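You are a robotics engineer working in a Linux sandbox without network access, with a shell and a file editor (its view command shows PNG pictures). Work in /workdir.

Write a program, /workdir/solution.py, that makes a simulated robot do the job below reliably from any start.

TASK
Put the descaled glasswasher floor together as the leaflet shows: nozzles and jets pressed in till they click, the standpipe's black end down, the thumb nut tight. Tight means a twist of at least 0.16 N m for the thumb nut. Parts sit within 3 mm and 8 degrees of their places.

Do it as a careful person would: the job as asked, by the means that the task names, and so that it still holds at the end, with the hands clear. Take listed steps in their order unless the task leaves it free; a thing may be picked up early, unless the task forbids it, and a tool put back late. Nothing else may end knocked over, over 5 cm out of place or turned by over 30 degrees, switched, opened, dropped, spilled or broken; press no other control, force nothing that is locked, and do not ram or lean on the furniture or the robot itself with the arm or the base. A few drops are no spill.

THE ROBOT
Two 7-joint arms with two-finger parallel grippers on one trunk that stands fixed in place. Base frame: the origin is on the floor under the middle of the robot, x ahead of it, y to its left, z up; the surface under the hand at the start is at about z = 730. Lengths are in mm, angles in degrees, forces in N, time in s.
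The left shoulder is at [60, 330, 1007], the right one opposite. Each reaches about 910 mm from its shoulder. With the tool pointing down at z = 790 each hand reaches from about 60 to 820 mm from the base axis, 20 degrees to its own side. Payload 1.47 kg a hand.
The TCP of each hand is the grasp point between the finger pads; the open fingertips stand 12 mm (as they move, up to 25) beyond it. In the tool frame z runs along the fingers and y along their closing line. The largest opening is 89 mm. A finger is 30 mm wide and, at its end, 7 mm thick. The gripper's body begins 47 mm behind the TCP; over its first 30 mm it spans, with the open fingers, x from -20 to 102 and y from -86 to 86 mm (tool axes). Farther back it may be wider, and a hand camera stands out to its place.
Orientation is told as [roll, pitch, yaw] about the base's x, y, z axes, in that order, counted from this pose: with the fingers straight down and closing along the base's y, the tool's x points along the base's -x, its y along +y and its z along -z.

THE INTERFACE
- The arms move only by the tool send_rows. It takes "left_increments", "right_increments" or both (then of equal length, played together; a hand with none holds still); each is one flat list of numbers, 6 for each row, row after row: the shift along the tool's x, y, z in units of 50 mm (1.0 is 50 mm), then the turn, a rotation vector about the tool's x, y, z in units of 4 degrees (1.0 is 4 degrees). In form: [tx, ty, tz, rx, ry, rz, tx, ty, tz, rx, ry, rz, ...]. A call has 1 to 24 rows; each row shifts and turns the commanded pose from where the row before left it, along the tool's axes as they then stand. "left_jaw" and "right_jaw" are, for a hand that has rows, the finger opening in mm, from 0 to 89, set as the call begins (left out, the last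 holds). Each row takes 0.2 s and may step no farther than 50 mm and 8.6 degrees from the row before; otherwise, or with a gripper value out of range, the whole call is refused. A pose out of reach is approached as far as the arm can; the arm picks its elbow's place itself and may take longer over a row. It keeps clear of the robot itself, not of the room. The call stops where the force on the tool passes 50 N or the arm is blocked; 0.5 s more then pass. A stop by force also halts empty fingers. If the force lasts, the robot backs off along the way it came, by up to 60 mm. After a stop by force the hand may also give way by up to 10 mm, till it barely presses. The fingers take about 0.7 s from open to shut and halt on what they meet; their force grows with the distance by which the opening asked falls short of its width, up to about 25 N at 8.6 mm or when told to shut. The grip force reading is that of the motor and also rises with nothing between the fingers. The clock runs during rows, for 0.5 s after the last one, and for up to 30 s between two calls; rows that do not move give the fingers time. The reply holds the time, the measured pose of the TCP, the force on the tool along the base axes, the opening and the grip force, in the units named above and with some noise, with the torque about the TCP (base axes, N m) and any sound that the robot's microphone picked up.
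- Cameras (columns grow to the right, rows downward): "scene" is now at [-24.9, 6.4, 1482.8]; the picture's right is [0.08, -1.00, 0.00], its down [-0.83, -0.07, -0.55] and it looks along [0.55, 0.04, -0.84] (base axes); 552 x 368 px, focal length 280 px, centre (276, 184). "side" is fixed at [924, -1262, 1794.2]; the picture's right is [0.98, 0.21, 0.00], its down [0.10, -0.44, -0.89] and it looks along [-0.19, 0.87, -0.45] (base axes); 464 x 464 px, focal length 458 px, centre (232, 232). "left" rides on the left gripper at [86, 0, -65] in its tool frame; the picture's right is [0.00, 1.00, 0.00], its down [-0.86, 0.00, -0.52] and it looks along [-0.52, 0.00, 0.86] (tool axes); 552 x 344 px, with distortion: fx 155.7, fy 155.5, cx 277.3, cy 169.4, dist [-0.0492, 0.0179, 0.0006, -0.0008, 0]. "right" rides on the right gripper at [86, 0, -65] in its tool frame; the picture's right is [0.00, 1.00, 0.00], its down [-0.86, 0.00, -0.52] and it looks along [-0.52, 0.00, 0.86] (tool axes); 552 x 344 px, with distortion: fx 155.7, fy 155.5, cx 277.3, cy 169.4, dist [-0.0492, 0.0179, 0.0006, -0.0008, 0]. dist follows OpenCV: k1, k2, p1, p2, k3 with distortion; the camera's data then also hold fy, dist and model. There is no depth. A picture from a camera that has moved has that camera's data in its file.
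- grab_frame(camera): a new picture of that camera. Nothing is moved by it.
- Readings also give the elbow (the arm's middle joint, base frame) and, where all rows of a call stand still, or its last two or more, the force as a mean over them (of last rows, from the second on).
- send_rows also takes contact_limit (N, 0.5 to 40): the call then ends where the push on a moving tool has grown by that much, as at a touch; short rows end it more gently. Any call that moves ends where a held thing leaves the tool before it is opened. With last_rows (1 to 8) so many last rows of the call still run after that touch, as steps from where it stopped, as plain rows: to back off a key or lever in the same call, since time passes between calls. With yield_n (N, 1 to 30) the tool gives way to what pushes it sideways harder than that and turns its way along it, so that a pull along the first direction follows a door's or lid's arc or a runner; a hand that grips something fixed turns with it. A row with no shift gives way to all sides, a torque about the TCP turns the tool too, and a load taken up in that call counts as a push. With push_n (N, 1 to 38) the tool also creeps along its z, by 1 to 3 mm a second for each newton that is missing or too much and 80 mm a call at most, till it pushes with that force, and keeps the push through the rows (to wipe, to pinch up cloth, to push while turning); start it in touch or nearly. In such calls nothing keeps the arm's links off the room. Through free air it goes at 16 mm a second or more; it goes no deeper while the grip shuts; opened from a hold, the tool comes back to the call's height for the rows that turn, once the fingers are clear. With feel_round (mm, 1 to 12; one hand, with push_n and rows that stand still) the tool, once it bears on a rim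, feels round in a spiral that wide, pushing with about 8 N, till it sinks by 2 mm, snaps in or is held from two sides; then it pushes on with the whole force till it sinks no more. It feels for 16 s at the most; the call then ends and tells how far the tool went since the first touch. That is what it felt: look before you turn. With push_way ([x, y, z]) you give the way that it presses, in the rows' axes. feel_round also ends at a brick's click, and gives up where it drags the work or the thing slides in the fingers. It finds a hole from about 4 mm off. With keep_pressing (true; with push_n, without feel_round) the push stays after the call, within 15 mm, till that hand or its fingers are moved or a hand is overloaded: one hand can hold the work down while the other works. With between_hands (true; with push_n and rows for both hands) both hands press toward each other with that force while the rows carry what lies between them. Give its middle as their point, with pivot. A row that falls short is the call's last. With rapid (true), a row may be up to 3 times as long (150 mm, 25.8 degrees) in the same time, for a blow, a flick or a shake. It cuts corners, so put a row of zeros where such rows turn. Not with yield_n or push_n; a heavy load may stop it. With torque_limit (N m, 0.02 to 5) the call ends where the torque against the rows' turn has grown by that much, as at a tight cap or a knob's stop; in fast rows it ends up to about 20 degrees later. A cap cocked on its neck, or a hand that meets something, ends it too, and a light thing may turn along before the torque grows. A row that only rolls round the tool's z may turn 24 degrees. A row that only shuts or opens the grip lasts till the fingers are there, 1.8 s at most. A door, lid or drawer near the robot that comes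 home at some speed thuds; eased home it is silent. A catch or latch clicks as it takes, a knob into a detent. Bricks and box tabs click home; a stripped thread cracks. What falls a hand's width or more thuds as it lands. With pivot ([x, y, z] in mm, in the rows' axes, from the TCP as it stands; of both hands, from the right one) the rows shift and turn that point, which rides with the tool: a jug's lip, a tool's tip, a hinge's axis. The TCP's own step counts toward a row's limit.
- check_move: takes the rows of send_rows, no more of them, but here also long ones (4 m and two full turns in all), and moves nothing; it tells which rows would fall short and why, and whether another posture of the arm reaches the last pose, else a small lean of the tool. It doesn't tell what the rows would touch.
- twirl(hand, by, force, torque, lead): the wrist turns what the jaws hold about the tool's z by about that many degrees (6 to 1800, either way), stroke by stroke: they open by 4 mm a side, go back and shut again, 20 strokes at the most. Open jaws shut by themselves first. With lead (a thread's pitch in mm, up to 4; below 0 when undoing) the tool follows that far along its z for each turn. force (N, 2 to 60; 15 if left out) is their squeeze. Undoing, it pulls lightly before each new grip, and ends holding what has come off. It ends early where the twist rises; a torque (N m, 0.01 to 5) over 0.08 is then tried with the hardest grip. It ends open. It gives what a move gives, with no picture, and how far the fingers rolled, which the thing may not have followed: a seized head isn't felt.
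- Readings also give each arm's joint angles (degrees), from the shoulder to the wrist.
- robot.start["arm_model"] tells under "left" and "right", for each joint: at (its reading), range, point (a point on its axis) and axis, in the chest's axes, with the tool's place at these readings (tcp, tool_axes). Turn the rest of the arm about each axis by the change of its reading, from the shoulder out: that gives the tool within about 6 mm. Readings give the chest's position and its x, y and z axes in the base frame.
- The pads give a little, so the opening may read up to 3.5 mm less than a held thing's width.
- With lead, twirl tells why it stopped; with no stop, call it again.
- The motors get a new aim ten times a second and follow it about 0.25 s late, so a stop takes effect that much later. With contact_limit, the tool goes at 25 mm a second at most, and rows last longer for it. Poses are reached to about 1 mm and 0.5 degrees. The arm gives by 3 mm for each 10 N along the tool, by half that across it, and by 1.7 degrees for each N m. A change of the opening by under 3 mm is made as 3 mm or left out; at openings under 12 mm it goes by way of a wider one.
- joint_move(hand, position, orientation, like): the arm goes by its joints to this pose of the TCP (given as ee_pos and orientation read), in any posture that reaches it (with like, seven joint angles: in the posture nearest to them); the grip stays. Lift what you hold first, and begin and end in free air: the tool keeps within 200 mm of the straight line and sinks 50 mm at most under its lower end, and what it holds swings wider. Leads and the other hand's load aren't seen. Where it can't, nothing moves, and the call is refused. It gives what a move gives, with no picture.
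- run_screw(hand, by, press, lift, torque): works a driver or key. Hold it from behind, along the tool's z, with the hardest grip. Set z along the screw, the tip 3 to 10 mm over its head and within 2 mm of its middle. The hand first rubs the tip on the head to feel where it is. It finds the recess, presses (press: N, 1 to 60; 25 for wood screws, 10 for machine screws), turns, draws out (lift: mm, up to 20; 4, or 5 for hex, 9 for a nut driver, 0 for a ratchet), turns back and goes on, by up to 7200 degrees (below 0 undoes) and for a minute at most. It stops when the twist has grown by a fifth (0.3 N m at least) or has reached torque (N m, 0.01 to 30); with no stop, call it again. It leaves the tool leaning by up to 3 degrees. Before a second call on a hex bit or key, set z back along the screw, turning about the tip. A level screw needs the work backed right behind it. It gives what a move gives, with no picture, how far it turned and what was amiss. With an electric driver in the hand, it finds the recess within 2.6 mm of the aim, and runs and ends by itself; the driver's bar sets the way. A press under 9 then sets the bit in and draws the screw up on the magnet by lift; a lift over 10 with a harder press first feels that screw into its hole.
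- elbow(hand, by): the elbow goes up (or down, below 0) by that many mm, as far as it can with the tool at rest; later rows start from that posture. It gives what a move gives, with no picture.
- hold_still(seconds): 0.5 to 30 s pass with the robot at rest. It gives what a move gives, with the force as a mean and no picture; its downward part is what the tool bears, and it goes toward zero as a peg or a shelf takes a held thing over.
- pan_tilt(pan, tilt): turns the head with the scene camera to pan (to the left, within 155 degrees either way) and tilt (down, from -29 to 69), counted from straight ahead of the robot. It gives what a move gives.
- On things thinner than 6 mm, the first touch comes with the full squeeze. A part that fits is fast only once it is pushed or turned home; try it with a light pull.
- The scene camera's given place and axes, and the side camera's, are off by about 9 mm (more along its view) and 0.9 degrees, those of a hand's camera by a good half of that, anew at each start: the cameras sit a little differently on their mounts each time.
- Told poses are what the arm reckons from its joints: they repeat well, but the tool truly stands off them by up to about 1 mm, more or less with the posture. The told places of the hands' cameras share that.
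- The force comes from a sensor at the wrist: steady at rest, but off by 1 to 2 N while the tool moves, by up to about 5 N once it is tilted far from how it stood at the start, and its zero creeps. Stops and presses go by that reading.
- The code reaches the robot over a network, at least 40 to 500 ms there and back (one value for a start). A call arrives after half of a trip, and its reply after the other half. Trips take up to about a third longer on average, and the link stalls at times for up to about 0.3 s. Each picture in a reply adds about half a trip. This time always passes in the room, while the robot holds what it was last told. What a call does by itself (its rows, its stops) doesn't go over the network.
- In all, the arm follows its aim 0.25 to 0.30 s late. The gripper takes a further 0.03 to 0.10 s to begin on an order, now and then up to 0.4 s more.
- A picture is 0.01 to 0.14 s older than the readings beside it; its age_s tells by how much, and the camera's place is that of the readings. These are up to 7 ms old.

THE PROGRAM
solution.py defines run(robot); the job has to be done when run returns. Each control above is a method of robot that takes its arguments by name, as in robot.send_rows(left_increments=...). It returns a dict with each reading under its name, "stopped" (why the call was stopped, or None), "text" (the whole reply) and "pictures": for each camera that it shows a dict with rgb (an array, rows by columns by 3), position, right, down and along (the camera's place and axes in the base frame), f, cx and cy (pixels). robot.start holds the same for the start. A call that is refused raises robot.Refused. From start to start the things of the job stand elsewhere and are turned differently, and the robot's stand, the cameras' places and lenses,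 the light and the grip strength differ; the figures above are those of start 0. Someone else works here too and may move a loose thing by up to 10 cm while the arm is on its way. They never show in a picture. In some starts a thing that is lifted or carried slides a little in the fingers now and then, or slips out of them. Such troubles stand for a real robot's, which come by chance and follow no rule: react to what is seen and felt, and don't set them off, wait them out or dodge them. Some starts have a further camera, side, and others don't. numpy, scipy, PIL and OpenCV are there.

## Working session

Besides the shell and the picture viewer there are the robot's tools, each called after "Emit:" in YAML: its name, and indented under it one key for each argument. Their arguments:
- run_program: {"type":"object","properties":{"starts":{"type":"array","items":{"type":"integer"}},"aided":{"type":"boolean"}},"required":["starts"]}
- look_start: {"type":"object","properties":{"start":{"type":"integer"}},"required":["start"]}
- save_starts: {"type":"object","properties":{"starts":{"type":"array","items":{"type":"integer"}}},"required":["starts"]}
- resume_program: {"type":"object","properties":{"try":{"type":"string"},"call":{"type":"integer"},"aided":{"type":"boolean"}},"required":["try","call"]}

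Start 0 reads:
clock: 0.0
left_ee_pos: [403.8, 226.3, 1035.6]
left_orientation: [0.0, 0.0, -0.1]
left_contact_force: [0.0, 0.0, 0.0]
left_ft_torque: [0.0, 0.0, 0.0]
left_opening: 88.8
left_grasp_force: 0.2
left_joint angles: [37.0, -24.6, -16.7, 128.4, -7.1, 75.4, -156.5]
left_elbow: [9.1, 388.0, 1293.9]
right_ee_pos: [428.8, -173.2, 1005.8]
right_orientation: [0.0, 0.1, 0.0]
right_contact_force: [0.0, 0.0, 0.0]
right_ft_torque: [0.0, 0.0, 0.0]
right_opening: 88.8
right_grasp_force: 0.1
right_joint angles: [82.4, -24.7, -51.1, 124.8, -19.9, 72.5, -139.8]
right_elbow: [88.1, -427.0, 1287.2]
chest position: [-0.1, 0.1, 1007.1]
chest axes: [[1.0, -0.0004, 0.0], [0.0004, 1.0, 0.0], [0.0, 0.0, 1.0]]
head pan, tilt: [4.7, 56.7]
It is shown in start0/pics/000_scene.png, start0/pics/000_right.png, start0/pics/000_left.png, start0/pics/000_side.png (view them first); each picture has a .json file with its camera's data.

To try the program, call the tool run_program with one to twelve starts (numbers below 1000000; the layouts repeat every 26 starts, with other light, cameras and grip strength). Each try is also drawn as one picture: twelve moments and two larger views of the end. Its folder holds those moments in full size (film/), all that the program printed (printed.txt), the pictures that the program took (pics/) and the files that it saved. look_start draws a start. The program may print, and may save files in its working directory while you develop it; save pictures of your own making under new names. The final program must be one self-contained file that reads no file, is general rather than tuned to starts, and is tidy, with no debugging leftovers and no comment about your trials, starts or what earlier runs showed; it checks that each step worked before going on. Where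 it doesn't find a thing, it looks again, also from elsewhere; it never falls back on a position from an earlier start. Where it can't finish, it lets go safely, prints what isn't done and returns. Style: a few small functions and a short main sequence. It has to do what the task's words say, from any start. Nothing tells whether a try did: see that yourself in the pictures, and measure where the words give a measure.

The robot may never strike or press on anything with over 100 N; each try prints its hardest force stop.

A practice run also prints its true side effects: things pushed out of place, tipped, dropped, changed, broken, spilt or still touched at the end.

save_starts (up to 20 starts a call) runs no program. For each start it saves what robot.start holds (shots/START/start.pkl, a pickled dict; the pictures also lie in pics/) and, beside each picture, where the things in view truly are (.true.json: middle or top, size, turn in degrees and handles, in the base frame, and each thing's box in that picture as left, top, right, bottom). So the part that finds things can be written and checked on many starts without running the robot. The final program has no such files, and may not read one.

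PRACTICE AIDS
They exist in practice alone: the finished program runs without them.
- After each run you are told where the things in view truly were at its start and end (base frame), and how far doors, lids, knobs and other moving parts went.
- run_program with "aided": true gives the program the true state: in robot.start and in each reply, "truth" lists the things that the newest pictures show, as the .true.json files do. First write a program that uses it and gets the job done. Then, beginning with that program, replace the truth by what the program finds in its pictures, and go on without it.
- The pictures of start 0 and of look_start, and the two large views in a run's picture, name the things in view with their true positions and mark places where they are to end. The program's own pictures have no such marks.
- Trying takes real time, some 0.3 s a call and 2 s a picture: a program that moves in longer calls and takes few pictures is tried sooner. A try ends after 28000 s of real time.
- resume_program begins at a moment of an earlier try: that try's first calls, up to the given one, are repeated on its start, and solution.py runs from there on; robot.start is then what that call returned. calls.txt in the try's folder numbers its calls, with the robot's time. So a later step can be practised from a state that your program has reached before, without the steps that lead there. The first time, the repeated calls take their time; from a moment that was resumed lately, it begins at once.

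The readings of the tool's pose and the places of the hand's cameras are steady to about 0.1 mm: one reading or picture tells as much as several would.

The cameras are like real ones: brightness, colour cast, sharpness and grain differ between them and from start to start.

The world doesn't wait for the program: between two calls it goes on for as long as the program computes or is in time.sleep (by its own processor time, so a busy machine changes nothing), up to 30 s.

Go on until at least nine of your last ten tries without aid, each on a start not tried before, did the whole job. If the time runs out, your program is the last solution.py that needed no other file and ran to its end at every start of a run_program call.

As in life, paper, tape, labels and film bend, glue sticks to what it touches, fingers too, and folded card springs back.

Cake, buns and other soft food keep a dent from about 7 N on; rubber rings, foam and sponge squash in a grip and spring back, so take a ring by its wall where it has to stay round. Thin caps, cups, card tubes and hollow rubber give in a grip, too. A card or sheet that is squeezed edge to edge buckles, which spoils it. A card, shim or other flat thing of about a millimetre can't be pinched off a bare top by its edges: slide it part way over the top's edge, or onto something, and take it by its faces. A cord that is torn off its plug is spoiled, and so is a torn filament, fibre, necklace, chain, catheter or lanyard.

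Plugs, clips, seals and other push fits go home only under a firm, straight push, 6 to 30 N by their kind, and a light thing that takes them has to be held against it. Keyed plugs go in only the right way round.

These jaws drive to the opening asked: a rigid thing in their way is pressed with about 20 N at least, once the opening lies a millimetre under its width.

```bash
cd /workdir; ls -laR . | head -50; for f in start0/pics/*.json; do echo $f; cat $f; echo; done
```

```text
.:
total 16
drwxr-xr-x  4 agent agent 4096 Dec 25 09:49 .
drwxr-xr-x 22 root  root  4096 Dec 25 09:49 ..
drwxr-xr-x  2 agent agent 4096 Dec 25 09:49 pics
drwxr-xr-x  3 agent agent 4096 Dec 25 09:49 start0

./pics:
total 8
drwxr-xr-x 2 agent agent 4096 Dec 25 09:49 .
drwxr-xr-x 4 agent agent 4096 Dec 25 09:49 ..

./start0:
total 12
drwxr-xr-x 3 agent agent 4096 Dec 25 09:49 .
drwxr-xr-x 4 agent agent 4096 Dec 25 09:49 ..
drwxr-xr-x 2 agent agent 4096 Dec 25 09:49 pics

./start0/pics:
total 1248
drwxr-xr-x 2 agent agent   4096 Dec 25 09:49 .
drwxr-xr-x 3 agent agent   4096 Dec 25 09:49 ..
-rw-r--r-- 1 agent agent    272 Jan  1  1970 000_left.json
-rw-r--r-- 1 agent agent 263213 Jan  1  1970 000_left.png
-rw-r--r-- 1 agent agent    271 Jan  1  1970 000_right.json
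-rw-r--r-- 1 agent agent 263759 Jan  1  1970 000_right.png
-rw-r--r-- 1 agent agent    194 Jan  1  1970 000_scene.json
-rw-r--r-- 1 agent agent 346932 Jan  1  1970 000_scene.png
-rw-r--r-- 1 agent agent    196 Jan  1  1970 000_side.json
-rw-r--r-- 1 agent agent 372285 Jan  1  1970 000_side.png
start0/pics/000_left.json
{"position": [316.8, 226.6, 1100.1], "right": [0.002, 1.0, 0.0003], "down": [0.8564, -0.0019, 0.5163], "along": [0.5163, -0.0007, -0.8564], "f": 155.7, "cx": 277.3, "cy": 169.4, "fy": 155.5, "dist": [-0.0492, 0.0179, 0.0006, -0.0008, 0], "model": "radial", "age_s": 0.021}
start0/pics/000_right.json
{"position": [342.5, -173.2, 1070.2], "right": [-0.0004, 1.0, -0.0002], "down": [0.8571, 0.0005, 0.5151], "along": [0.5151, 0.0, -0.8571], "f": 155.7, "cx": 277.3, "cy": 169.4, "fy": 155.5, "dist": [-0.0492, 0.0179, 0.0006, -0.0008, 0], "model": "radial", "age_s": 0.027}
start0/pics/000_scene.json
{"position": [-24.9, 6.4, 1482.8], "right": [0.0817, -0.9967, 0.0], "down": [-0.8328, -0.0682, -0.5493], "along": [0.5475, 0.0449, -0.8356], "f": 279.6, "cx": 276.0, "cy": 184.0, "age_s": 0.049}
start0/pics/000_side.json
{"position": [924.0, -1262.0, 1794.2], "right": [0.977, 0.2133, 0.0], "down": [0.0967, -0.4432, -0.8912], "along": [-0.1901, 0.8707, -0.4536], "f": 458.2, "cx": 232.0, "cy": 232.0, "age_s": 0.033}
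```

View /workdir/start0/pics/000_scene.png

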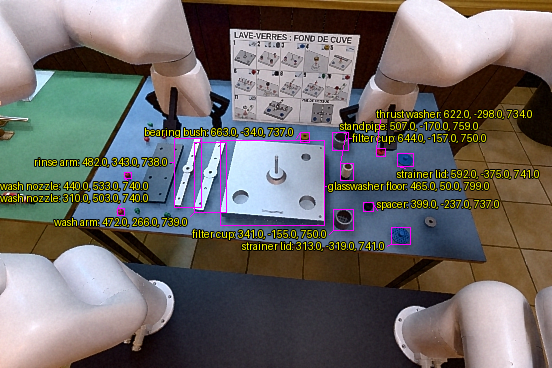

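View /workdir/start0/pics/000_right.png

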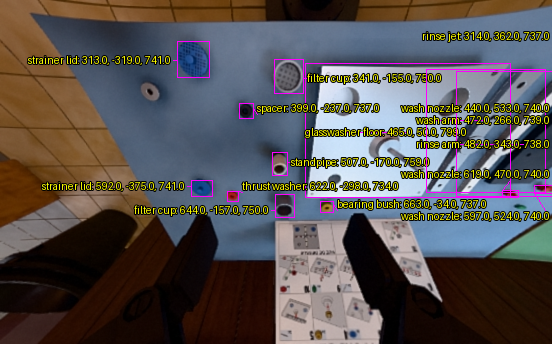

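View /workdir/start0/pics/000_left.png

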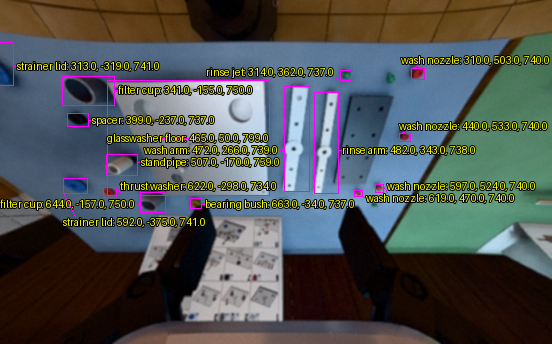

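View /workdir/start0/pics/000_side.png

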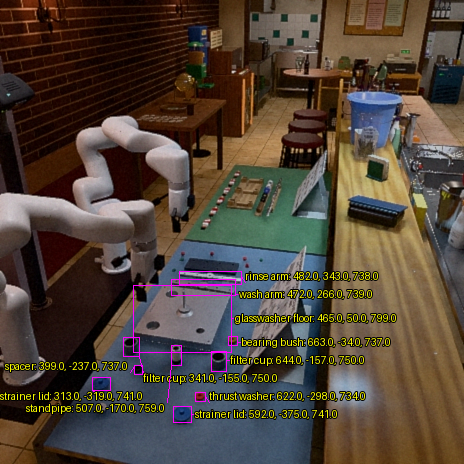

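Emit:
save_starts:
  starts: [0,1,2,3,4,5,6,7,8,9,10,11,12,13,14,15,16,17,18,19]

```text
shots/0: start.pkl, pics/000_scene.true.json, pics/000_right.true.json, pics/000_left.true.json, pics/000_side.true.json
shots/1: start.pkl, pics/000_scene.true.json, pics/000_right.true.json, pics/000_left.true.json, pics/000_side.true.json
shots/2: start.pkl, pics/000_scene.true.json, pics/000_right.true.json, pics/000_left.true.json, pics/000_side.true.json
shots/3: start.pkl, pics/000_scene.true.json, pics/000_right.true.json, pics/000_left.true.json
shots/4: start.pkl, pics/000_scene.true.json, pics/000_right.true.json, pics/000_left.true.json
shots/5: start.pkl, pics/000_scene.true.json, pics/000_right.true.json, pics/000_left.true.json, pics/000_side.true.json
shots/6: start.pkl, pics/000_scene.true.json, pics/000_right.true.json, pics/000_left.true.json, pics/000_side.true.json
shots/7: start.pkl, pics/000_scene.true.json, pics/000_right.true.json, pics/000_left.true.json, pics/000_side.true.json
shots/8: start.pkl, pics/000_scene.true.json, pics/000_right.true.json, pics/000_left.true.json, pics/000_side.true.json
shots/9: start.pkl, pics/000_scene.true.json, pics/000_right.true.json, pics/000_left.true.json, pics/000_side.true.json
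shots/10: start.pkl, pics/000_scene.true.json, pics/000_right.true.json, pics/000_left.true.json, pics/000_side.true.json
shots/11: start.pkl, pics/000_scene.true.json, pics/000_right.true.json, pics/000_left.true.json, pics/000_side.true.json
shots/12: start.pkl, pics/000_scene.true.json, pics/000_right.true.json, pics/000_left.true.json, pics/000_side.true.json
shots/13: start.pkl, pics/000_scene.true.json, pics/000_right.true.json, pics/000_left.true.json, pics/000_side.true.json
shots/14: start.pkl, pics/000_scene.true.json, pics/000_right.true.json, pics/000_left.true.json, pics/000_side.true.json
shots/15: start.pkl, pics/000_scene.true.json, pics/000_right.true.json, pics/000_left.true.json
shots/16: start.pkl, pics/000_scene.true.json, pics/000_right.true.json, pics/000_left.true.json, pics/000_side.true.json
shots/17: start.pkl, pics/000_scene.true.json, pics/000_right.true.json, pics/000_left.true.json, pics/000_side.true.json
shots/18: start.pkl, pics/000_scene.true.json, pics/000_right.true.json, pics/000_left.true.json, pics/000_side.true.json
shots/19: start.pkl, pics/000_scene.true.json, pics/000_right.true.json, pics/000_left.true.json, pics/000_side.true.json
```

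```bash
cd /workdir; ls -R shots | head -40; nproc; free -g; python3 -V; python3 -c "import cv2,scipy,numpy;print(cv2.__version__,scipy.__version__,numpy.__version__)"; pip list 2>/dev/null
```

```text
shots:
0
1
10
11
12
13
14
15
16
17
18
19
2
3
4
5
6
7
8
9

shots/0:
pics
start.pkl

shots/0/pics:
000_left.json
000_left.png
000_left.true.json
000_right.json
000_right.png
000_right.true.json
000_scene.json
000_scene.png
000_scene.true.json
000_side.json
000_side.png
000_side.true.json

2
               total        used        free      shared  buff/cache   available
Mem:               3           0           3           0           0           3
Swap:              0           0           0
Python 3.13.15
4.12.0 1.16.1 2.3.5
```

```bash
cd /workdir; cat shots/0/pics/000_scene.true.json; echo; python3 -c "
import pickle
s=pickle.load(open('shots/0/start.pkl','rb'))
for k,v in s.items():
    if k=='pictures':
        for c,p in v.items(): print(c,{a:(b if a!='rgb' else b.shape) for a,b in p.items()})
    else: print(k,':',v)
"
```

```text
{"time_s": 0.0, "things": [{"name": "glasswasher floor", "centre": [465.0, 50.0, 799.0], "size": [300.0, 280.0, 138.0], "yaw": -90.0, "tilt": 0, "foot_top_z": [730.0, 868.0], "box": [220, 140, 324, 225]}, {"name": "filter cup", "centre": [341.0, -155.0, 750.0], "size": [48.0, 48.0, 40.0], "yaw": -20.0, "tilt": 0, "foot_top_z": [730.0, 770.0], "box": [333, 209, 353, 230]}, {"name": "strainer lid", "centre": [313.0, -319.0, 741.0], "size": [52.0, 52.0, 23.0], "yaw": 163.0, "tilt": 0, "foot_top_z": [730.0, 753.0], "box": [391, 227, 410, 244]}, {"name": "filter cup", "centre": [644.0, -157.0, 750.0], "size": [48.0, 48.0, 40.0], "yaw": -60.0, "tilt": 0, "foot_top_z": [730.0, 770.0], "box": [332, 132, 348, 150]}, {"name": "strainer lid", "centre":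 [592.0, -375.0, 741.0], "size": [52.0, 52.0, 23.0], "yaw": 153.0, "tilt": 0, "foot_top_z": [730.0, 753.0], "box": [397, 153, 413, 166]}, {"name": "standpipe", "centre": [507.0, -170.0, 759.0], "size": [30.0, 30.0, 58.0], "yaw": 11.0, "tilt": 0, "foot_top_z": [730.0, 788.0], "box": [340, 163, 353, 180]}, {"name": "bearing bush", "centre": [663.0, -34.0, 737.0], "size": [32.0, 32.0, 15.0], "yaw": 78.0, "tilt": 0, "foot_top_z": [730.0, 745.0], "box": [300, 132, 309, 142]}, {"name": "wash arm", "centre": [472.0, 266.0, 739.0], "size": [270.0, 44.0, 18.0], "yaw": -3.0, "tilt": 0, "foot_top_z": [730.0, 748.0], "box": [194, 142, 226, 212]}, {"name": "spacer", "centre": [399.0, -237.0, 737.0], "size": [26.0, 26.0, 14.0], "yaw": 19.0, "tilt": 0, "foot_top_z": [730.0, 744.0], "box": [363, 202, 373, 211]}, {"name": "rinse arm", "centre": [482.0, 343.0, 738.0], "size": [270.0, 34.0, 17.0], "yaw": 1.0, "tilt": 0, "foot_top_z": [730.0, 747.0], "box": [174, 138, 201, 207]}, {"name": "thrust washer", "centre": [622.0, -298.0, 734.0], "size": [29.0, 29.0, 8.0], "yaw": -62.0, "tilt": 0, "foot_top_z": [730.0, 738.0], "box": [376, 148, 385, 156]}, {"name": "wash nozzle", "centre": [440.0, 533.0, 740.0], "size": [18.0, 18.0, 20.0], "yaw": 162.0, "tilt": 0, "foot_top_z": [730.0, 750.0], "box": [124, 172, 131, 178]}, {"name": "wash nozzle", "centre": [619.0, 470.0, 740.0], "size": [18.0, 18.0, 20.0], "yaw": 173.0, "tilt": 180, "foot_top_z": [730.0, 750.0]}, {"name": "wash nozzle", "centre": [310.0, 503.0, 740.0], "size": [18.0, 18.0, 20.0], "yaw": -26.0, "tilt": 0, "foot_top_z": [730.0, 750.0], "box": [117, 208, 124, 215]}, {"name": "wash nozzle", "centre": [597.0, 524.0, 740.0], "size": [18.0, 18.0, 20.0], "yaw": -41.0, "tilt": 0, "foot_top_z": [730.0, 750.0]}, {"name": "rinse jet", "centre":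 [314.0, 362.0, 737.0], "size": [14.0, 14.0, 20.0], "yaw": -102.0, "tilt": 90, "foot_top_z": [730.0, 744.0]}]}
stopped : None
text : clock: 0.0
left_ee_pos: [403.8, 226.3, 1035.6]
left_orientation: [0.0, 0.0, -0.1]
left_contact_force: [0.0, 0.0, 0.0]
left_ft_torque: [0.0, 0.0, 0.0]
left_opening: 88.8
left_grasp_force: 0.2
left_joint angles: [37.0, -24.6, -16.7, 128.4, -7.1, 75.4, -156.5]
left_elbow: [9.1, 388.0, 1293.9]
right_ee_pos: [428.8, -173.2, 1005.8]
right_orientation: [0.0, 0.1, 0.0]
right_contact_force: [0.0, 0.0, 0.0]
right_ft_torque: [0.0, 0.0, 0.0]
right_opening: 88.8
right_grasp_force: 0.1
right_joint angles: [82.4, -24.7, -51.1, 124.8, -19.9, 72.5, -139.8]
right_elbow: [88.1, -427.0, 1287.2]
chest position: [-0.1, 0.1, 1007.1]
chest axes: [[1.0, -0.0004, 0.0], [0.0004, 1.0, 0.0], [0.0, 0.0, 1.0]]
head pan, tilt: [4.7, 56.7]
clock : 0.0
left_ee_pos : [403.8, 226.3, 1035.6]
left_orientation : [0.0, 0.0, -0.1]
left_contact_force : [0.0, 0.0, 0.0]
left_ft_torque : [0.0, 0.0, 0.0]
left_opening : 88.8
left_grasp_force : 0.2
left_joint angles : [37.0, -24.6, -16.7, 128.4, -7.1, 75.4, -156.5]
left_elbow : [9.1, 388.0, 1293.9]
right_ee_pos : [428.8, -173.2, 1005.8]
right_orientation : [0.0, 0.1, 0.0]
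right_contact_force : [0.0, 0.0, 0.0]
right_ft_torque : [0.0, 0.0, 0.0]
right_opening : 88.8
right_grasp_force : 0.1
right_joint angles : [82.4, -24.7, -51.1, 124.8, -19.9, 72.5, -139.8]
right_elbow : [88.1, -427.0, 1287.2]
chest position : [-0.1, 0.1, 1007.1]
chest axes : [[1.0, -0.0004, 0.0], [0.0004, 1.0, 0.0], [0.0, 0.0, 1.0]]
head pan, tilt : [4.7, 56.7]
scene {'position': array([ -24.9,    6.4, 1482.8]), 'right': array([ 0.0817, -0.9967,  0.    ]), 'down': array([-0.8328, -0.0682, -0.5493]), 'along': array([ 0.5475,  0.0449, -0.8356]), 'f': 279.6, 'cx': 276.0, 'cy': 184.0, 'age_s': 0.049, 'rgb': (368, 552, 3)}
right {'position': array([ 342.5, -173.2, 1070.2]), 'right': array([-4.e-04,  1.e+00, -2.e-04]), 'down': array([8.571e-01, 5.000e-04, 5.151e-01]), 'along': array([ 0.5151,  0.    , -0.8571]), 'f': 155.7, 'cx': 277.3, 'cy': 169.4, 'fy': 155.5, 'dist': array([-0.0492,  0.0179,  0.0006, -0.0008,  0.    ]), 'model': 'radial', 'age_s': 0.027, 'rgb': (344, 552, 3)}
left {'position': array([ 316.8,  226.6, 1100.1]), 'right': array([2.e-03, 1.e+00, 3.e-04]), 'down': array([ 0.8564, -0.0019,  0.5163]), 'along': array([ 5.163e-01, -7.000e-04, -8.564e-01]), 'f': 155.7, 'cx': 277.3, 'cy': 169.4, 'fy': 155.5, 'dist': array([-0.0492,  0.0179,  0.0006, -0.0008,  0.    ]), 'model': 'radial', 'age_s': 0.021, 'rgb': (344, 552, 3)}
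side {'position': array([  924. , -1262. ,  1794.2]), 'right': array([0.977 , 0.2133, 0.    ]), 'down': array([ 0.0967, -0.4432, -0.8912]), 'along': array([-0.1901,  0.8707, -0.4536]), 'f': 458.2, 'cx': 232.0, 'cy': 232.0, 'age_s': 0.033, 'rgb': (464, 464, 3)}
arm_model : {'left': {'at': [37.04, -24.56, -16.75, 128.36, -7.12, 75.38, -156.52], 'range': [[-175.0, 175.0], [-116.0, 118.0], [-175.0, 175.0], [-3.0, 181.0], [-175.0, 175.0], [-95.0, 178.0], [-175.0, 175.0]], 'point': [[60.0, 330.0, 0.0], [60.0, 330.0, 0.0], [-37.2, 403.3, 266.5], [8.4, 387.9, 287.4], [333.9, 256.6, 275.3], [333.9, 256.6, 275.3], [403.6, 226.3, 178.3]], 'axis': [[0.0, 0.0, -1.0], [0.6024, 0.7982, 0.0], [0.3317, -0.2503, -0.9096], [0.3676, 0.9222, -0.1198], [-0.8871, 0.3864, 0.2525], [0.3994, 0.9168, 0.0002], [0.0, -0.0002, 1.0]], 'slides': [False, False, False, False, False, False, False], 'tcp': [403.6, 226.3, 28.5], 'tool_axes': [[-1.0, 0.0011, 0.0], [0.0011, 1.0, 0.0002], [0.0, 0.0002, -1.0]]}, 'right': {'at': [82.41, -24.72, -51.08, 124.78, -19.94, 72.46, -139.77], 'range': [[-175.0, 175.0], [-116.0, 118.0], [-175.0, 175.0], [-3.0, 181.0], [-175.0, 175.0], [-95.0, 178.0], [-175.0, 175.0]], 'point': [[60.0, -330.0, 0.0], [60.0, -330.0, 0.0], [43.8, -451.4, 266.2], [88.3, -427.1, 279.9], [371.1, -221.9, 245.8], [371.1, -221.9, 245.8], [429.0, -172.8, 148.7]], 'axis': [[0.0, 0.0, 1.0], [-0.9912, 0.1321, 0.0], [-0.0553, -0.4145, 0.9084], [-0.5293, 0.7836, 0.3253], [0.7269, 0.6166, -0.3025], [-0.6468, 0.7626, 0.0003], [-0.001, -0.0005, -1.0]], 'slides': [False, False, False, False, False, False, False], 'tcp': [428.8, -172.8, -1.1], 'tool_axes': [[-1.0, -0.0012, 0.001], [-0.0012, 1.0, -0.0005], [-0.001, -0.0005, -1.0]]}}
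```

Emit:
save_starts:
  starts: [20,21,22,23,24,25]

```text
shots/20: start.pkl, pics/000_scene.true.json, pics/000_right.true.json, pics/000_left.true.json, pics/000_side.true.json
shots/21: start.pkl, pics/000_scene.true.json, pics/000_right.true.json, pics/000_left.true.json, pics/000_side.true.json
shots/22: start.pkl, pics/000_scene.true.json, pics/000_right.true.json, pics/000_left.true.json, pics/000_side.true.json
shots/23: start.pkl, pics/000_scene.true.json, pics/000_right.true.json, pics/000_left.true.json, pics/000_side.true.json
shots/24: start.pkl, pics/000_scene.true.json, pics/000_right.true.json, pics/000_left.true.json, pics/000_side.true.json
shots/25: start.pkl, pics/000_scene.true.json, pics/000_right.true.json, pics/000_left.true.json
```

```bash
cd /workdir; python3 -c "
import json,glob
for s in range(26):
    seen={}
    for f in glob.glob(f'shots/{s}/pics/*.true.json'):
        for t in json.load(open(f))['things']:
            seen[(t['name'],tuple(t['centre']))]=t
    print('==',s)
    for k,t in sorted(seen.items()):
        print('  ',t['name'],[int(x) for x in t['centre']],[int(x) for x in t['size']],int(t['yaw']),t['tilt'], {a:b for a,b in t.items() if a not in('name','centre','size','yaw','tilt','box','foot_top_z')} or '')
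" > alltruth.txt; head -150 alltruth.txt
python3 -c "
import cv2
im=cv2.imread('shots/0/pics/000_scene.png')
cv2.imwrite('/tmp/a.png',cv2.resize(im[20:260,100:460],None,fx=4,fy=4,interpolation=cv2.INTER_CUBIC))
"
```

```text
== 0
   bearing bush [663, -34, 737] [32, 32, 15] 78 0 
   filter cup [341, -155, 750] [48, 48, 40] -20 0 
   filter cup [644, -157, 750] [48, 48, 40] -60 0 
   glasswasher floor [465, 50, 799] [300, 280, 138] -90 0 
   rinse arm [482, 343, 738] [270, 34, 17] 1 0 
   rinse jet [314, 362, 737] [14, 14, 20] -102 90 
   spacer [399, -237, 737] [26, 26, 14] 19 0 
   standpipe [507, -170, 759] [30, 30, 58] 11 0 
   strainer lid [313, -319, 741] [52, 52, 23] 163 0 
   strainer lid [592, -375, 741] [52, 52, 23] 153 0 
   thrust washer [622, -298, 734] [29, 29, 8] -62 0 
   wash arm [472, 266, 739] [270, 44, 18] -3 0 
   wash nozzle [310, 503, 740] [18, 18, 20] -26 0 
   wash nozzle [440, 533, 740] [18, 18, 20] 162 0 
   wash nozzle [597, 524, 740] [18, 18, 20] -41 0 
   wash nozzle [619, 470, 740] [18, 18, 20] 173 180 
== 1
   bearing bush [432, -98, 737] [32, 32, 15] -155 0 
   filter cup [512, -177, 750] [48, 48, 40] 142 0 
   filter cup [601, -165, 750] [48, 48, 40] 7 0 
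   glasswasher floor [615, 50, 799] [300, 280, 138] -90 0 
   rinse arm [615, 333, 738] [270, 34, 17] 0 0 
   rinse jet [533, 499, 737] [14, 14, 20] 126 90 
   spacer [774, -134, 737] [26, 26, 14] 13 0 
   standpipe [675, -452, 759] [30, 30, 58] 82 0 
   strainer lid [638, -349, 741] [52, 52, 23] 43 0 
   strainer lid [747, -227, 741] [52, 52, 23] 22 0 
   thrust washer [763, -425, 734] [29, 29, 8] 155 0 
   wash arm [576, 264, 739] [270, 44, 18] -2 0 
   wash nozzle [488, 517, 740] [18, 18, 20] 75 0 
   wash nozzle [744, 542, 740] [18, 18, 20] 85 0 
   wash nozzle [766, 452, 740] [18, 18, 20] 18 0 
   wash nozzle [857, 411, 740] [18, 18, 20] -116 0 
== 2
   bearing bush [667, -214, 737] [32, 32, 15] 113 0 
   filter cup [568, -237, 750] [48, 48, 40] -72 0 
   filter cup [711, -441, 750] [48, 48, 40] -69 0 
   glasswasher floor [658, -9, 799] [300, 280, 138] -88 0 
   rinse arm [578, 268, 738] [270, 34, 17] 2 0 
   rinse jet [464, 361, 737] [14, 14, 20] -98 90 
   spacer [830, -349, 737] [26, 26, 14] 104 0 
   standpipe [559, -314, 759] [30, 30, 58] -46 0 
   strainer lid [461, -260, 741] [52, 52, 23] -17 0 
   strainer lid [594, -459, 741] [52, 52, 23] 148 0 
   thrust washer [736, -327, 734] [29, 29, 8] -2 0 
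   wash arm [626, 205, 739] [270, 44, 18] -1 0 
   wash nozzle [593, 494, 740] [18, 18, 20] 118 0 
   wash nozzle [639, 481, 740] [18, 18, 20] 140 0 
   wash nozzle [670, 553, 740] [18, 18, 20] 103 0 
   wash nozzle [790, 294, 740] [18, 18, 20] 171 0 
== 3
   bearing bush [605, -198, 737] [32, 32, 15] -9 0 
   filter cup [487, -357, 750] [48, 48, 40] 11 0 
   filter cup [494, -257, 750] [48, 48, 40] -118 0 
   glasswasher floor [515, 79, 799] [300, 280, 138] 0 0 
   rinse arm [527, 295, 738] [270, 34, 17] 0 0 
   rinse jet [572, 540, 737] [14, 14, 20] 46 90 
   spacer [429, -166, 737] [26, 26, 14] 108 0 
   standpipe [421, -348, 759] [30, 30, 58] 87 0 
   strainer lid [503, -151, 741] [52, 52, 23] -75 0 
   strainer lid [577, -371, 741] [52, 52, 23] 176 0 
   thrust washer [491, -424, 734] [29, 29, 8] 162 0 
   wash arm [739, 150, 739] [270, 44, 18] -84 0 
   wash nozzle [472, 354, 740] [18, 18, 20] -123 0 
   wash nozzle [623, 365, 740] [18, 18, 20] 92 0 
   wash nozzle [727, 528, 740] [18, 18, 20] 34 0 
   wash nozzle [760, 458, 740] [18, 18, 20] 28 0 
== 4
   bearing bush [441, -266, 737] [32, 32, 15] 180 0 
   filter cup [569, -260, 750] [48, 48, 40] 9 0 
   filter cup [623, -343, 750] [48, 48, 40] 109 0 
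   glasswasher floor [550, -41, 799] [300, 280, 138] -89 0 
   rinse arm [565, 233, 738] [270, 34, 17] 0 0 
   rinse jet [410, 369, 737] [14, 14, 20] -33 90 
   rinse jet [527, 435, 737] [14, 14, 20] -121 90 
   spacer [471, -422, 737] [26, 26, 14] 119 0 
   standpipe [791, -425, 759] [30, 30, 58] 8 0 
   strainer lid [519, -521, 741] [52, 52, 23] -102 0 
   strainer lid [726, -505, 741] [52, 52, 23] 150 0 
   thrust washer [588, -414, 734] [29, 29, 8] 11 0 
   wash arm [536, 159, 739] [270, 44, 18] 1 0 
   wash nozzle [366, 54, 740] [18, 18, 20] -33 0 
   wash nozzle [401, 275, 740] [18, 18, 20] -114 0 
   wash nozzle [761, 398, 740] [18, 18, 20] -61 0 
== 5
   bearing bush [616, -222, 737] [32, 32, 15] -143 0 
   filter cup [482, -294, 750] [48, 48, 40] -86 0 
   filter cup [732, -188, 750] [48, 48, 40] -73 0 
   glasswasher floor [638, 44, 799] [300, 280, 138] -90 0 
   rinse arm [633, 349, 738] [270, 34, 17] -2 0 
   rinse jet [454, 434, 737] [14, 14, 20] 155 90 
   spacer [713, -369, 737] [26, 26, 14] -71 0 
   standpipe [555, -198, 759] [30, 30, 58] 13 0 
   strainer lid [650, -337, 741] [52, 52, 23] 165 0 
   strainer lid [849, -233, 741] [52, 52, 23] -170 0 
   thrust washer [462, -161, 734] [29, 29, 8] -51 0 
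   wash arm [609, 265, 739] [270, 44, 18] -4 0 
   wash nozzle [448, 524, 740] [18, 18, 20] 121 0 
   wash nozzle [458, 371, 740] [18, 18, 20] 170 0 
   wash nozzle [539, 551, 740] [18, 18, 20] 40 0 
   wash nozzle [786, 570, 740] [18, 18, 20] 30 0 
== 6
   bearing bush [375, -245, 737] [32, 32, 15] -156 0 
   filter cup [492, -470, 750] [48, 48, 40] 176 0 
   filter cup [649, -256, 750] [48, 48, 40] 133 0 
   glasswasher floor [503, 5, 799] [300, 280, 138] 3 0 
   rinse arm [509, 278, 738] [270, 34, 17] 0 0 
   rinse jet [328, 412, 737] [14, 14, 20] -153 90 
   spacer [666, -185, 737] [26, 26, 14] -177 0 
   standpipe [453, -234, 759] [30, 30, 58] 59 0 
   strainer lid [440, -342, 741] [52, 52, 23] 145 0 
   strainer lid [729, -385, 741] [52, 52, 23] -150 0 
   thrust washer [356, -364, 734] [29, 29, 8] -50 0 
   wash arm [544, 206, 739] [270, 44, 18] 6 0 
   wash nozzle [452, 470, 740] [18, 18, 20] 66 0 
   wash nozzle [499, 322, 740] [18, 18, 20] -82 0 
   wash nozzle [502, 502, 740] [18, 18, 20] 101 0 
   wash nozzle [721, 458, 740] [18, 18, 20] 179 0 
== 7
   bearing bush [864, -440, 737] [32, 32, 15] -70 0 
   filter cup [613, -255, 750] [48, 48, 40] -177 0 
   filter cup [805, -217, 750] [48, 48, 40] 45 0 
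   glasswasher floor [694, -11, 799] [300, 280, 138] -175 0 
   rinse arm [601, 292, 738] [270, 34, 17] 3 0 
   rinse jet [444, 360, 737] [14, 14, 20] 149 90 
   spacer [707, -245, 737] [26, 26, 14] 0 0 
   standpipe [548, -278, 759] [30, 30, 58] -154 0 
   strainer lid [461, -444, 741] [52, 52, 23] -5 0 
   strainer lid [600, -380, 741] [52, 52, 23] 167 0 
   thrust washer [523, -204, 734] [29, 29, 8] 169 0 
   wash arm [642, 209, 739] [270, 44, 18] -5 0 
   wash nozzle [498, 502, 740] [18, 18, 20] 3 0 
   wash nozzle [593, 534, 740] [18, 18, 20] -74 0 
   wash nozzle [669, 475, 740] [18, 18, 20] -151 0 
   wash nozzle [790, 384, 740] [18, 18, 20] 86 0 
== 8
   bearing bush [605, -243, 737] [32, 32, 15] -83 0 
   filter cup [742, -415, 750] [48, 48, 40] -163 0 
   filter cup [805, -257, 750] [48, 48, 40] -5 0 
   glasswasher floor [666, 44, 799] [300, 280, 138] -91 0 
   rinse arm [649, 325, 738] [270, 34, 17] 0 0 
   rinse jet [487, 270, 737] [14, 14, 20] -67 90 
   rinse jet [516, 431, 737] [14, 14, 20] -173 90 
   spacer [522, -307, 737] [26, 26, 14] 83 0 
   standpipe [856, -123, 759] [30, 30, 58] -86 0 
   strainer lid [586, -168, 741] [52, 52, 23] -71 0 
   strainer lid [613, -348, 741] [52, 52, 23] -111 0 
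   thrust washer [705, -314, 734] [29, 29, 8] 75 0 
   wash arm [693, 253, 739] [270, 44, 18] -3 0 
```

View /tmp/a.png

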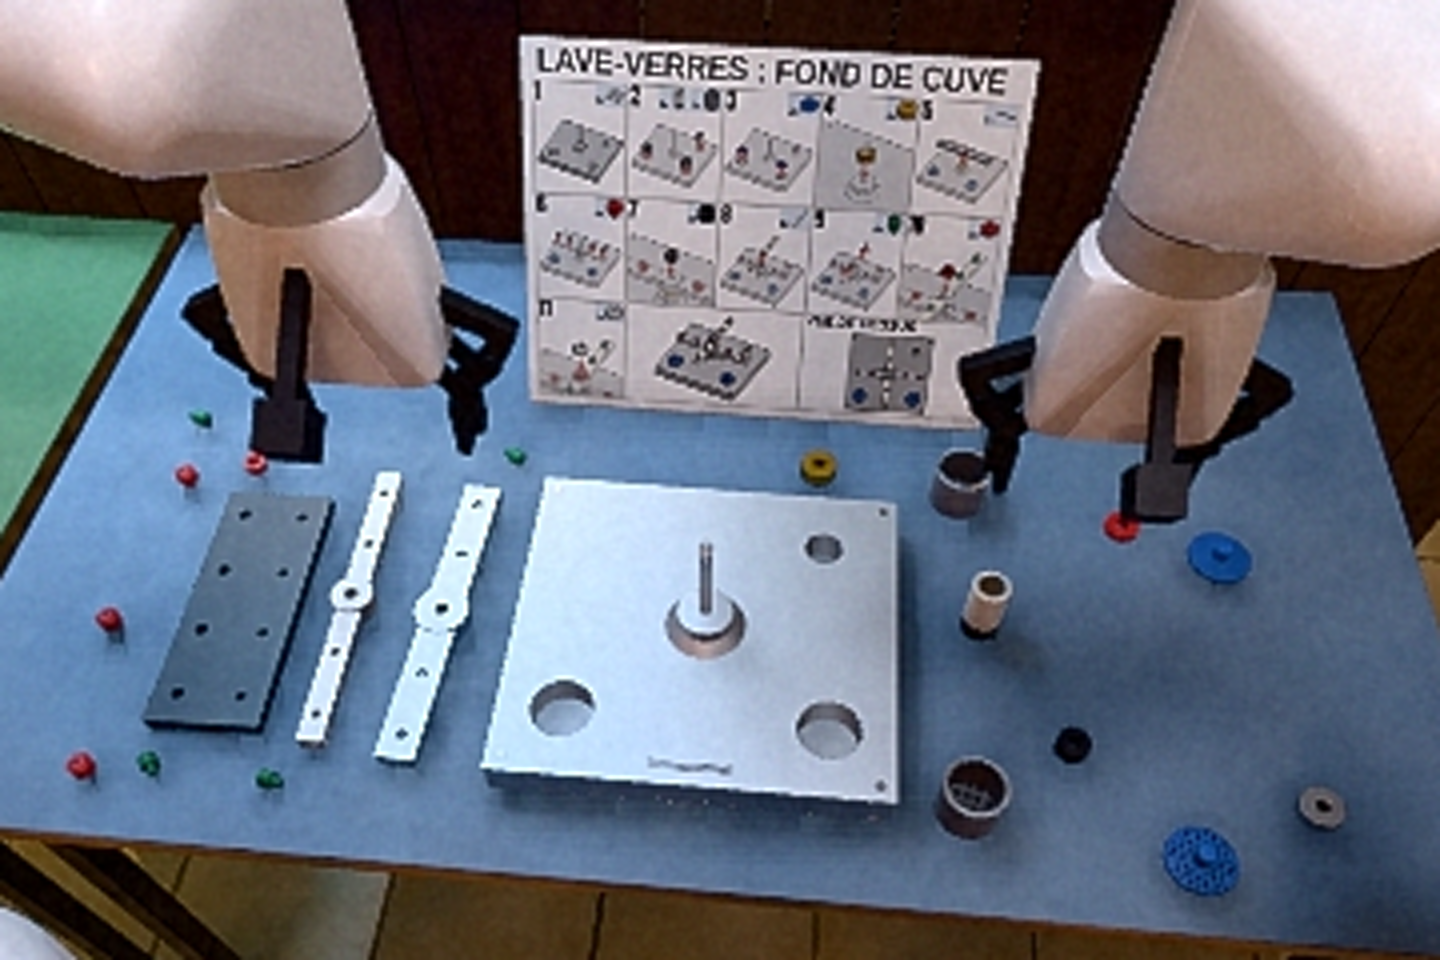

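```bash
cd /workdir; python3 -c "
import cv2,numpy as np
for k in range(0,26,9):
    ims=[]
    for s in range(k,k+9):
        im=cv2.imread(f'shots/{s}/pics/000_scene.png') if s<26 else np.zeros((368,552,3),np.uint8)
        im=cv2.resize(im,(552,368))
        cv2.putText(im,str(s),(5,25),0,0.9,(0,255,255),2)
        ims.append(im)
    cv2.imwrite(f'/tmp/m{k}.png',np.vstack([np.hstack(ims[i:i+3]) for i in (0,3,6)]))
"; sed -n 150,500p alltruth.txt | grep -v -E "cup|lid|spacer|washer|bush"
```

```text
   wash arm [693, 253, 739] [270, 44, 18] -3 0 
   wash nozzle [621, 556, 740] [18, 18, 20] -135 0 
   wash nozzle [726, 547, 740] [18, 18, 20] 146 0 
   wash nozzle [843, 511, 740] [18, 18, 20] -178 0 
== 9
   rinse arm [665, 233, 738] [270, 34, 17] 0 0 
   rinse jet [488, 359, 737] [14, 14, 20] 13 90 
   rinse jet [655, 460, 737] [14, 14, 20] -168 90 
   standpipe [595, -392, 759] [30, 30, 58] -45 0 
   wash arm [663, 107, 739] [270, 44, 18] -174 0 
   wash nozzle [622, 187, 740] [18, 18, 20] 4 0 
   wash nozzle [665, 509, 740] [18, 18, 20] -129 0 
   wash nozzle [833, 384, 740] [18, 18, 20] -47 0 
== 10
   rinse arm [579, 236, 738] [270, 34, 17] -1 0 
   rinse jet [637, 431, 737] [14, 14, 20] 112 90 
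   standpipe [682, -285, 759] [30, 30, 58] -158 0 
   wash arm [631, 154, 739] [270, 44, 18] 3 0 
   wash nozzle [446, 402, 740] [18, 18, 20] -64 0 
   wash nozzle [498, 461, 740] [18, 18, 20] 37 0 
   wash nozzle [702, 418, 740] [18, 18, 20] -104 0 
   wash nozzle [825, 263, 740] [18, 18, 20] 116 0 
== 11
   rinse arm [714, 182, 738] [270, 34, 17] 0 0 
   rinse jet [457, 193, 737] [14, 14, 20] 48 90 
   standpipe [530, -487, 759] [30, 30, 58] 178 0 
   thumb nut [644, -332, 738] [32, 32, 16] -5 0 
   wash arm [594, 109, 739] [270, 44, 18] 5 0 
   wash nozzle [487, 366, 740] [18, 18, 20] -91 0 
   wash nozzle [553, 374, 739] [18, 18, 20] -3 90 
   wash nozzle [555, 195, 740] [18, 18, 20] -159 180 
== 12
   rinse arm [543, 355, 738] [270, 34, 17] 1 0 
   rinse jet [580, 526, 737] [14, 14, 20] 63 90 
   standpipe [421, -292, 759] [30, 30, 58] -126 0 
   wash arm [555, 265, 739] [270, 44, 18] 2 0 
   wash nozzle [372, 380, 740] [18, 18, 20] 89 0 
   wash nozzle [722, 439, 740] [18, 18, 20] 34 0 
   wash nozzle [739, 496, 740] [18, 18, 20] 112 0 
   wash nozzle [769, 439, 740] [18, 18, 20] 142 0 
== 13
   rinse arm [615, 133, 738] [270, 34, 17] 0 0 
   rinse jet [734, 339, 737] [14, 14, 20] -153 90 
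   standpipe [846, -570, 759] [30, 30, 58] -77 0 
   wash arm [583, 56, 739] [270, 44, 18] -9 0 
   wash nozzle [432, 197, 740] [18, 18, 20] -58 0 
   wash nozzle [463, 293, 740] [18, 18, 20] 113 0 
   wash nozzle [475, 208, 740] [18, 18, 20] 15 0 
   wash nozzle [824, 62, 740] [18, 18, 20] 142 0 
== 14
   rinse arm [416, 280, 738] [270, 34, 17] -2 0 
   rinse jet [615, 386, 737] [14, 14, 20] 129 90 
   standpipe [337, -300, 759] [30, 30, 58] -63 0 
   wash arm [337, 83, 739] [270, 44, 18] -87 0 
   wash nozzle [314, 329, 740] [18, 18, 20] 28 0 
   wash nozzle [424, 342, 740] [18, 18, 20] -137 0 
   wash nozzle [573, 338, 740] [18, 18, 20] -76 0 
   wash nozzle [593, 252, 740] [18, 18, 20] -158 0 
== 15
   rinse arm [587, 247, 738] [270, 34, 17] -174 0 
   rinse jet [439, -96, 737] [14, 14, 20] -137 90 
   standpipe [650, -368, 759] [30, 30, 58] 65 0 
   wash arm [628, 144, 739] [270, 44, 18] 3 0 
   wash nozzle [440, 162, 740] [18, 18, 20] 154 0 
   wash nozzle [510, 458, 740] [18, 18, 20] 24 0 
   wash nozzle [569, 421, 740] [18, 18, 20] -96 0 
   wash nozzle [611, 442, 740] [18, 18, 20] 109 0 
== 16
   rinse arm [665, 183, 738] [270, 34, 17] 0 0 
   rinse jet [502, 129, 737] [14, 14, 20] 136 90 
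   rinse jet [564, 425, 737] [14, 14, 20] -160 90 
   standpipe [749, -523, 759] [30, 30, 58] 143 0 
   wash arm [674, 118, 739] [270, 44, 18] 1 0 
   wash nozzle [491, 308, 740] [18, 18, 20] -31 0 
   wash nozzle [654, 226, 740] [18, 18, 20] 129 0 
   wash nozzle [792, 377, 740] [18, 18, 20] 131 0 
== 17
   rinse arm [594, 292, 738] [270, 34, 17] 0 0 
   rinse jet [620, 452, 737] [14, 14, 20] 39 90 
   standpipe [442, -447, 759] [30, 30, 58] -31 0 
   wash arm [534, 226, 739] [270, 44, 18] 0 0 
   wash nozzle [423, 389, 740] [18, 18, 20] 84 0 
   wash nozzle [514, 490, 740] [18, 18, 20] -20 0 
   wash nozzle [676, 460, 740] [18, 18, 20] 59 0 
   wash nozzle [734, 379, 739] [18, 18, 20] 80 90 
== 18
   rinse arm [516, 172, 738] [270, 34, 17] 3 0 
   rinse jet [407, 234, 737] [14, 14, 20] 116 90 
   standpipe [456, -399, 759] [30, 30, 58] -118 0 
   wash arm [565, 107, 739] [270, 44, 18] 0 0 
   wash nozzle [540, 405, 740] [18, 18, 20] -134 0 
   wash nozzle [597, 357, 740] [18, 18, 20] -152 0 
   wash nozzle [730, 394, 740] [18, 18, 20] -23 0 
   wash nozzle [733, 333, 740] [18, 18, 20] 77 0 
== 19
   rinse arm [596, 177, 738] [270, 34, 17] -2 0 
   rinse jet [711, 229, 737] [14, 14, 20] -71 90 
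   standpipe [603, -553, 759] [30, 30, 58] -160 0 
   wash arm [623, 108, 739] [270, 44, 18] 4 0 
   wash nozzle [448, 123, 740] [18, 18, 20] 39 0 
   wash nozzle [458, 293, 740] [18, 18, 20] 40 0 
   wash nozzle [508, 311, 740] [18, 18, 20] -84 0 
   wash nozzle [689, 426, 740] [18, 18, 20] 42 0 
== 20
   rinse arm [715, 167, 738] [270, 34, 17] 177 0 
   rinse jet [402, -47, 737] [14, 14, 20] 87 90 
   standpipe [404, -433, 759] [30, 30, 58] -162 0 
   wash arm [563, 100, 739] [270, 44, 18] -1 0 
   wash nozzle [402, 246, 740] [18, 18, 20] -3 0 
   wash nozzle [489, 187, 740] [18, 18, 20] 118 0 
   wash nozzle [722, 253, 740] [18, 18, 20] -49 0 
   wash nozzle [756, 115, 740] [18, 18, 20] 37 0 
== 21
   rinse arm [615, 133, 738] [270, 34, 17] 0 0 
   rinse jet [439, 134, 737] [14, 14, 20] 176 90 
   rinse jet [555, 177, 737] [14, 14, 20] -162 90 
   rinse jet [593, 387, 737] [14, 14, 20] 82 90 
   standpipe [587, -684, 759] [30, 30, 58] -1 0 
   wash arm [557, 59, 739] [270, 44, 18] -178 0 
   wash nozzle [493, 349, 740] [18, 18, 20] 149 0 
   wash nozzle [607, 322, 740] [18, 18, 20] -62 0 
== 22
   rinse arm [465, 233, 738] [270, 34, 17] 0 0 
   rinse jet [448, 494, 737] [14, 14, 20] 30 90 
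   standpipe [538, -325, 759] [30, 30, 58] -26 0 
   wash arm [559, 158, 739] [270, 44, 18] -7 0 
   wash nozzle [292, 365, 740] [18, 18, 20] -84 0 
   wash nozzle [314, 277, 740] [18, 18, 20] -172 0 
   wash nozzle [571, 490, 740] [18, 18, 20] -37 0 
   wash nozzle [575, 397, 740] [18, 18, 20] -170 0 
== 23
   rinse arm [615, 233, 738] [270, 34, 17] 0 0 
   rinse jet [451, 253, 737] [14, 14, 20] 169 90 
   standpipe [485, -505, 759] [30, 30, 58] -103 0 
   wash arm [579, 163, 739] [270, 44, 18] 4 0 
   wash nozzle [463, -30, 740] [18, 18, 20] -52 0 
   wash nozzle [647, 274, 740] [18, 18, 20] -81 0 
   wash nozzle [783, 331, 740] [18, 18, 20] -41 0 
   wash nozzle [858, 386, 740] [18, 18, 20] -18 0 
== 24
   rinse arm [636, 339, 738] [270, 34, 17] 3 0 
   rinse jet [446, 409, 737] [14, 14, 20] 121 90 
   rinse jet [484, 574, 737] [14, 14, 20] 149 90 
   standpipe [548, -282, 759] [30, 30, 58] 87 0 
   wash arm [623, 252, 739] [270, 44, 18] -6 0 
   wash nozzle [444, 292, 740] [18, 18, 20] 138 0 
   wash nozzle [516, 517, 740] [18, 18, 20] 178 0 
   wash nozzle [641, 562, 740] [18, 18, 20] 159 0 
== 25
   rinse arm [754, 237, 738] [270, 34, 17] -172 0 
   rinse jet [468, 411, 737] [14, 14, 20] 168 90 
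   standpipe [520, -461, 759] [30, 30, 58] 146 0 
   wash arm [563, 146, 739] [270, 44, 18] -5 0 
   wash nozzle [441, 313, 740] [18, 18, 20] -65 0 
   wash nozzle [623, 419, 740] [18, 18, 20] 91 0 
   wash nozzle [677, 475, 740] [18, 18, 20] 61 0 
   wash nozzle [784, 361, 740] [18, 18, 20] 135 0 
```

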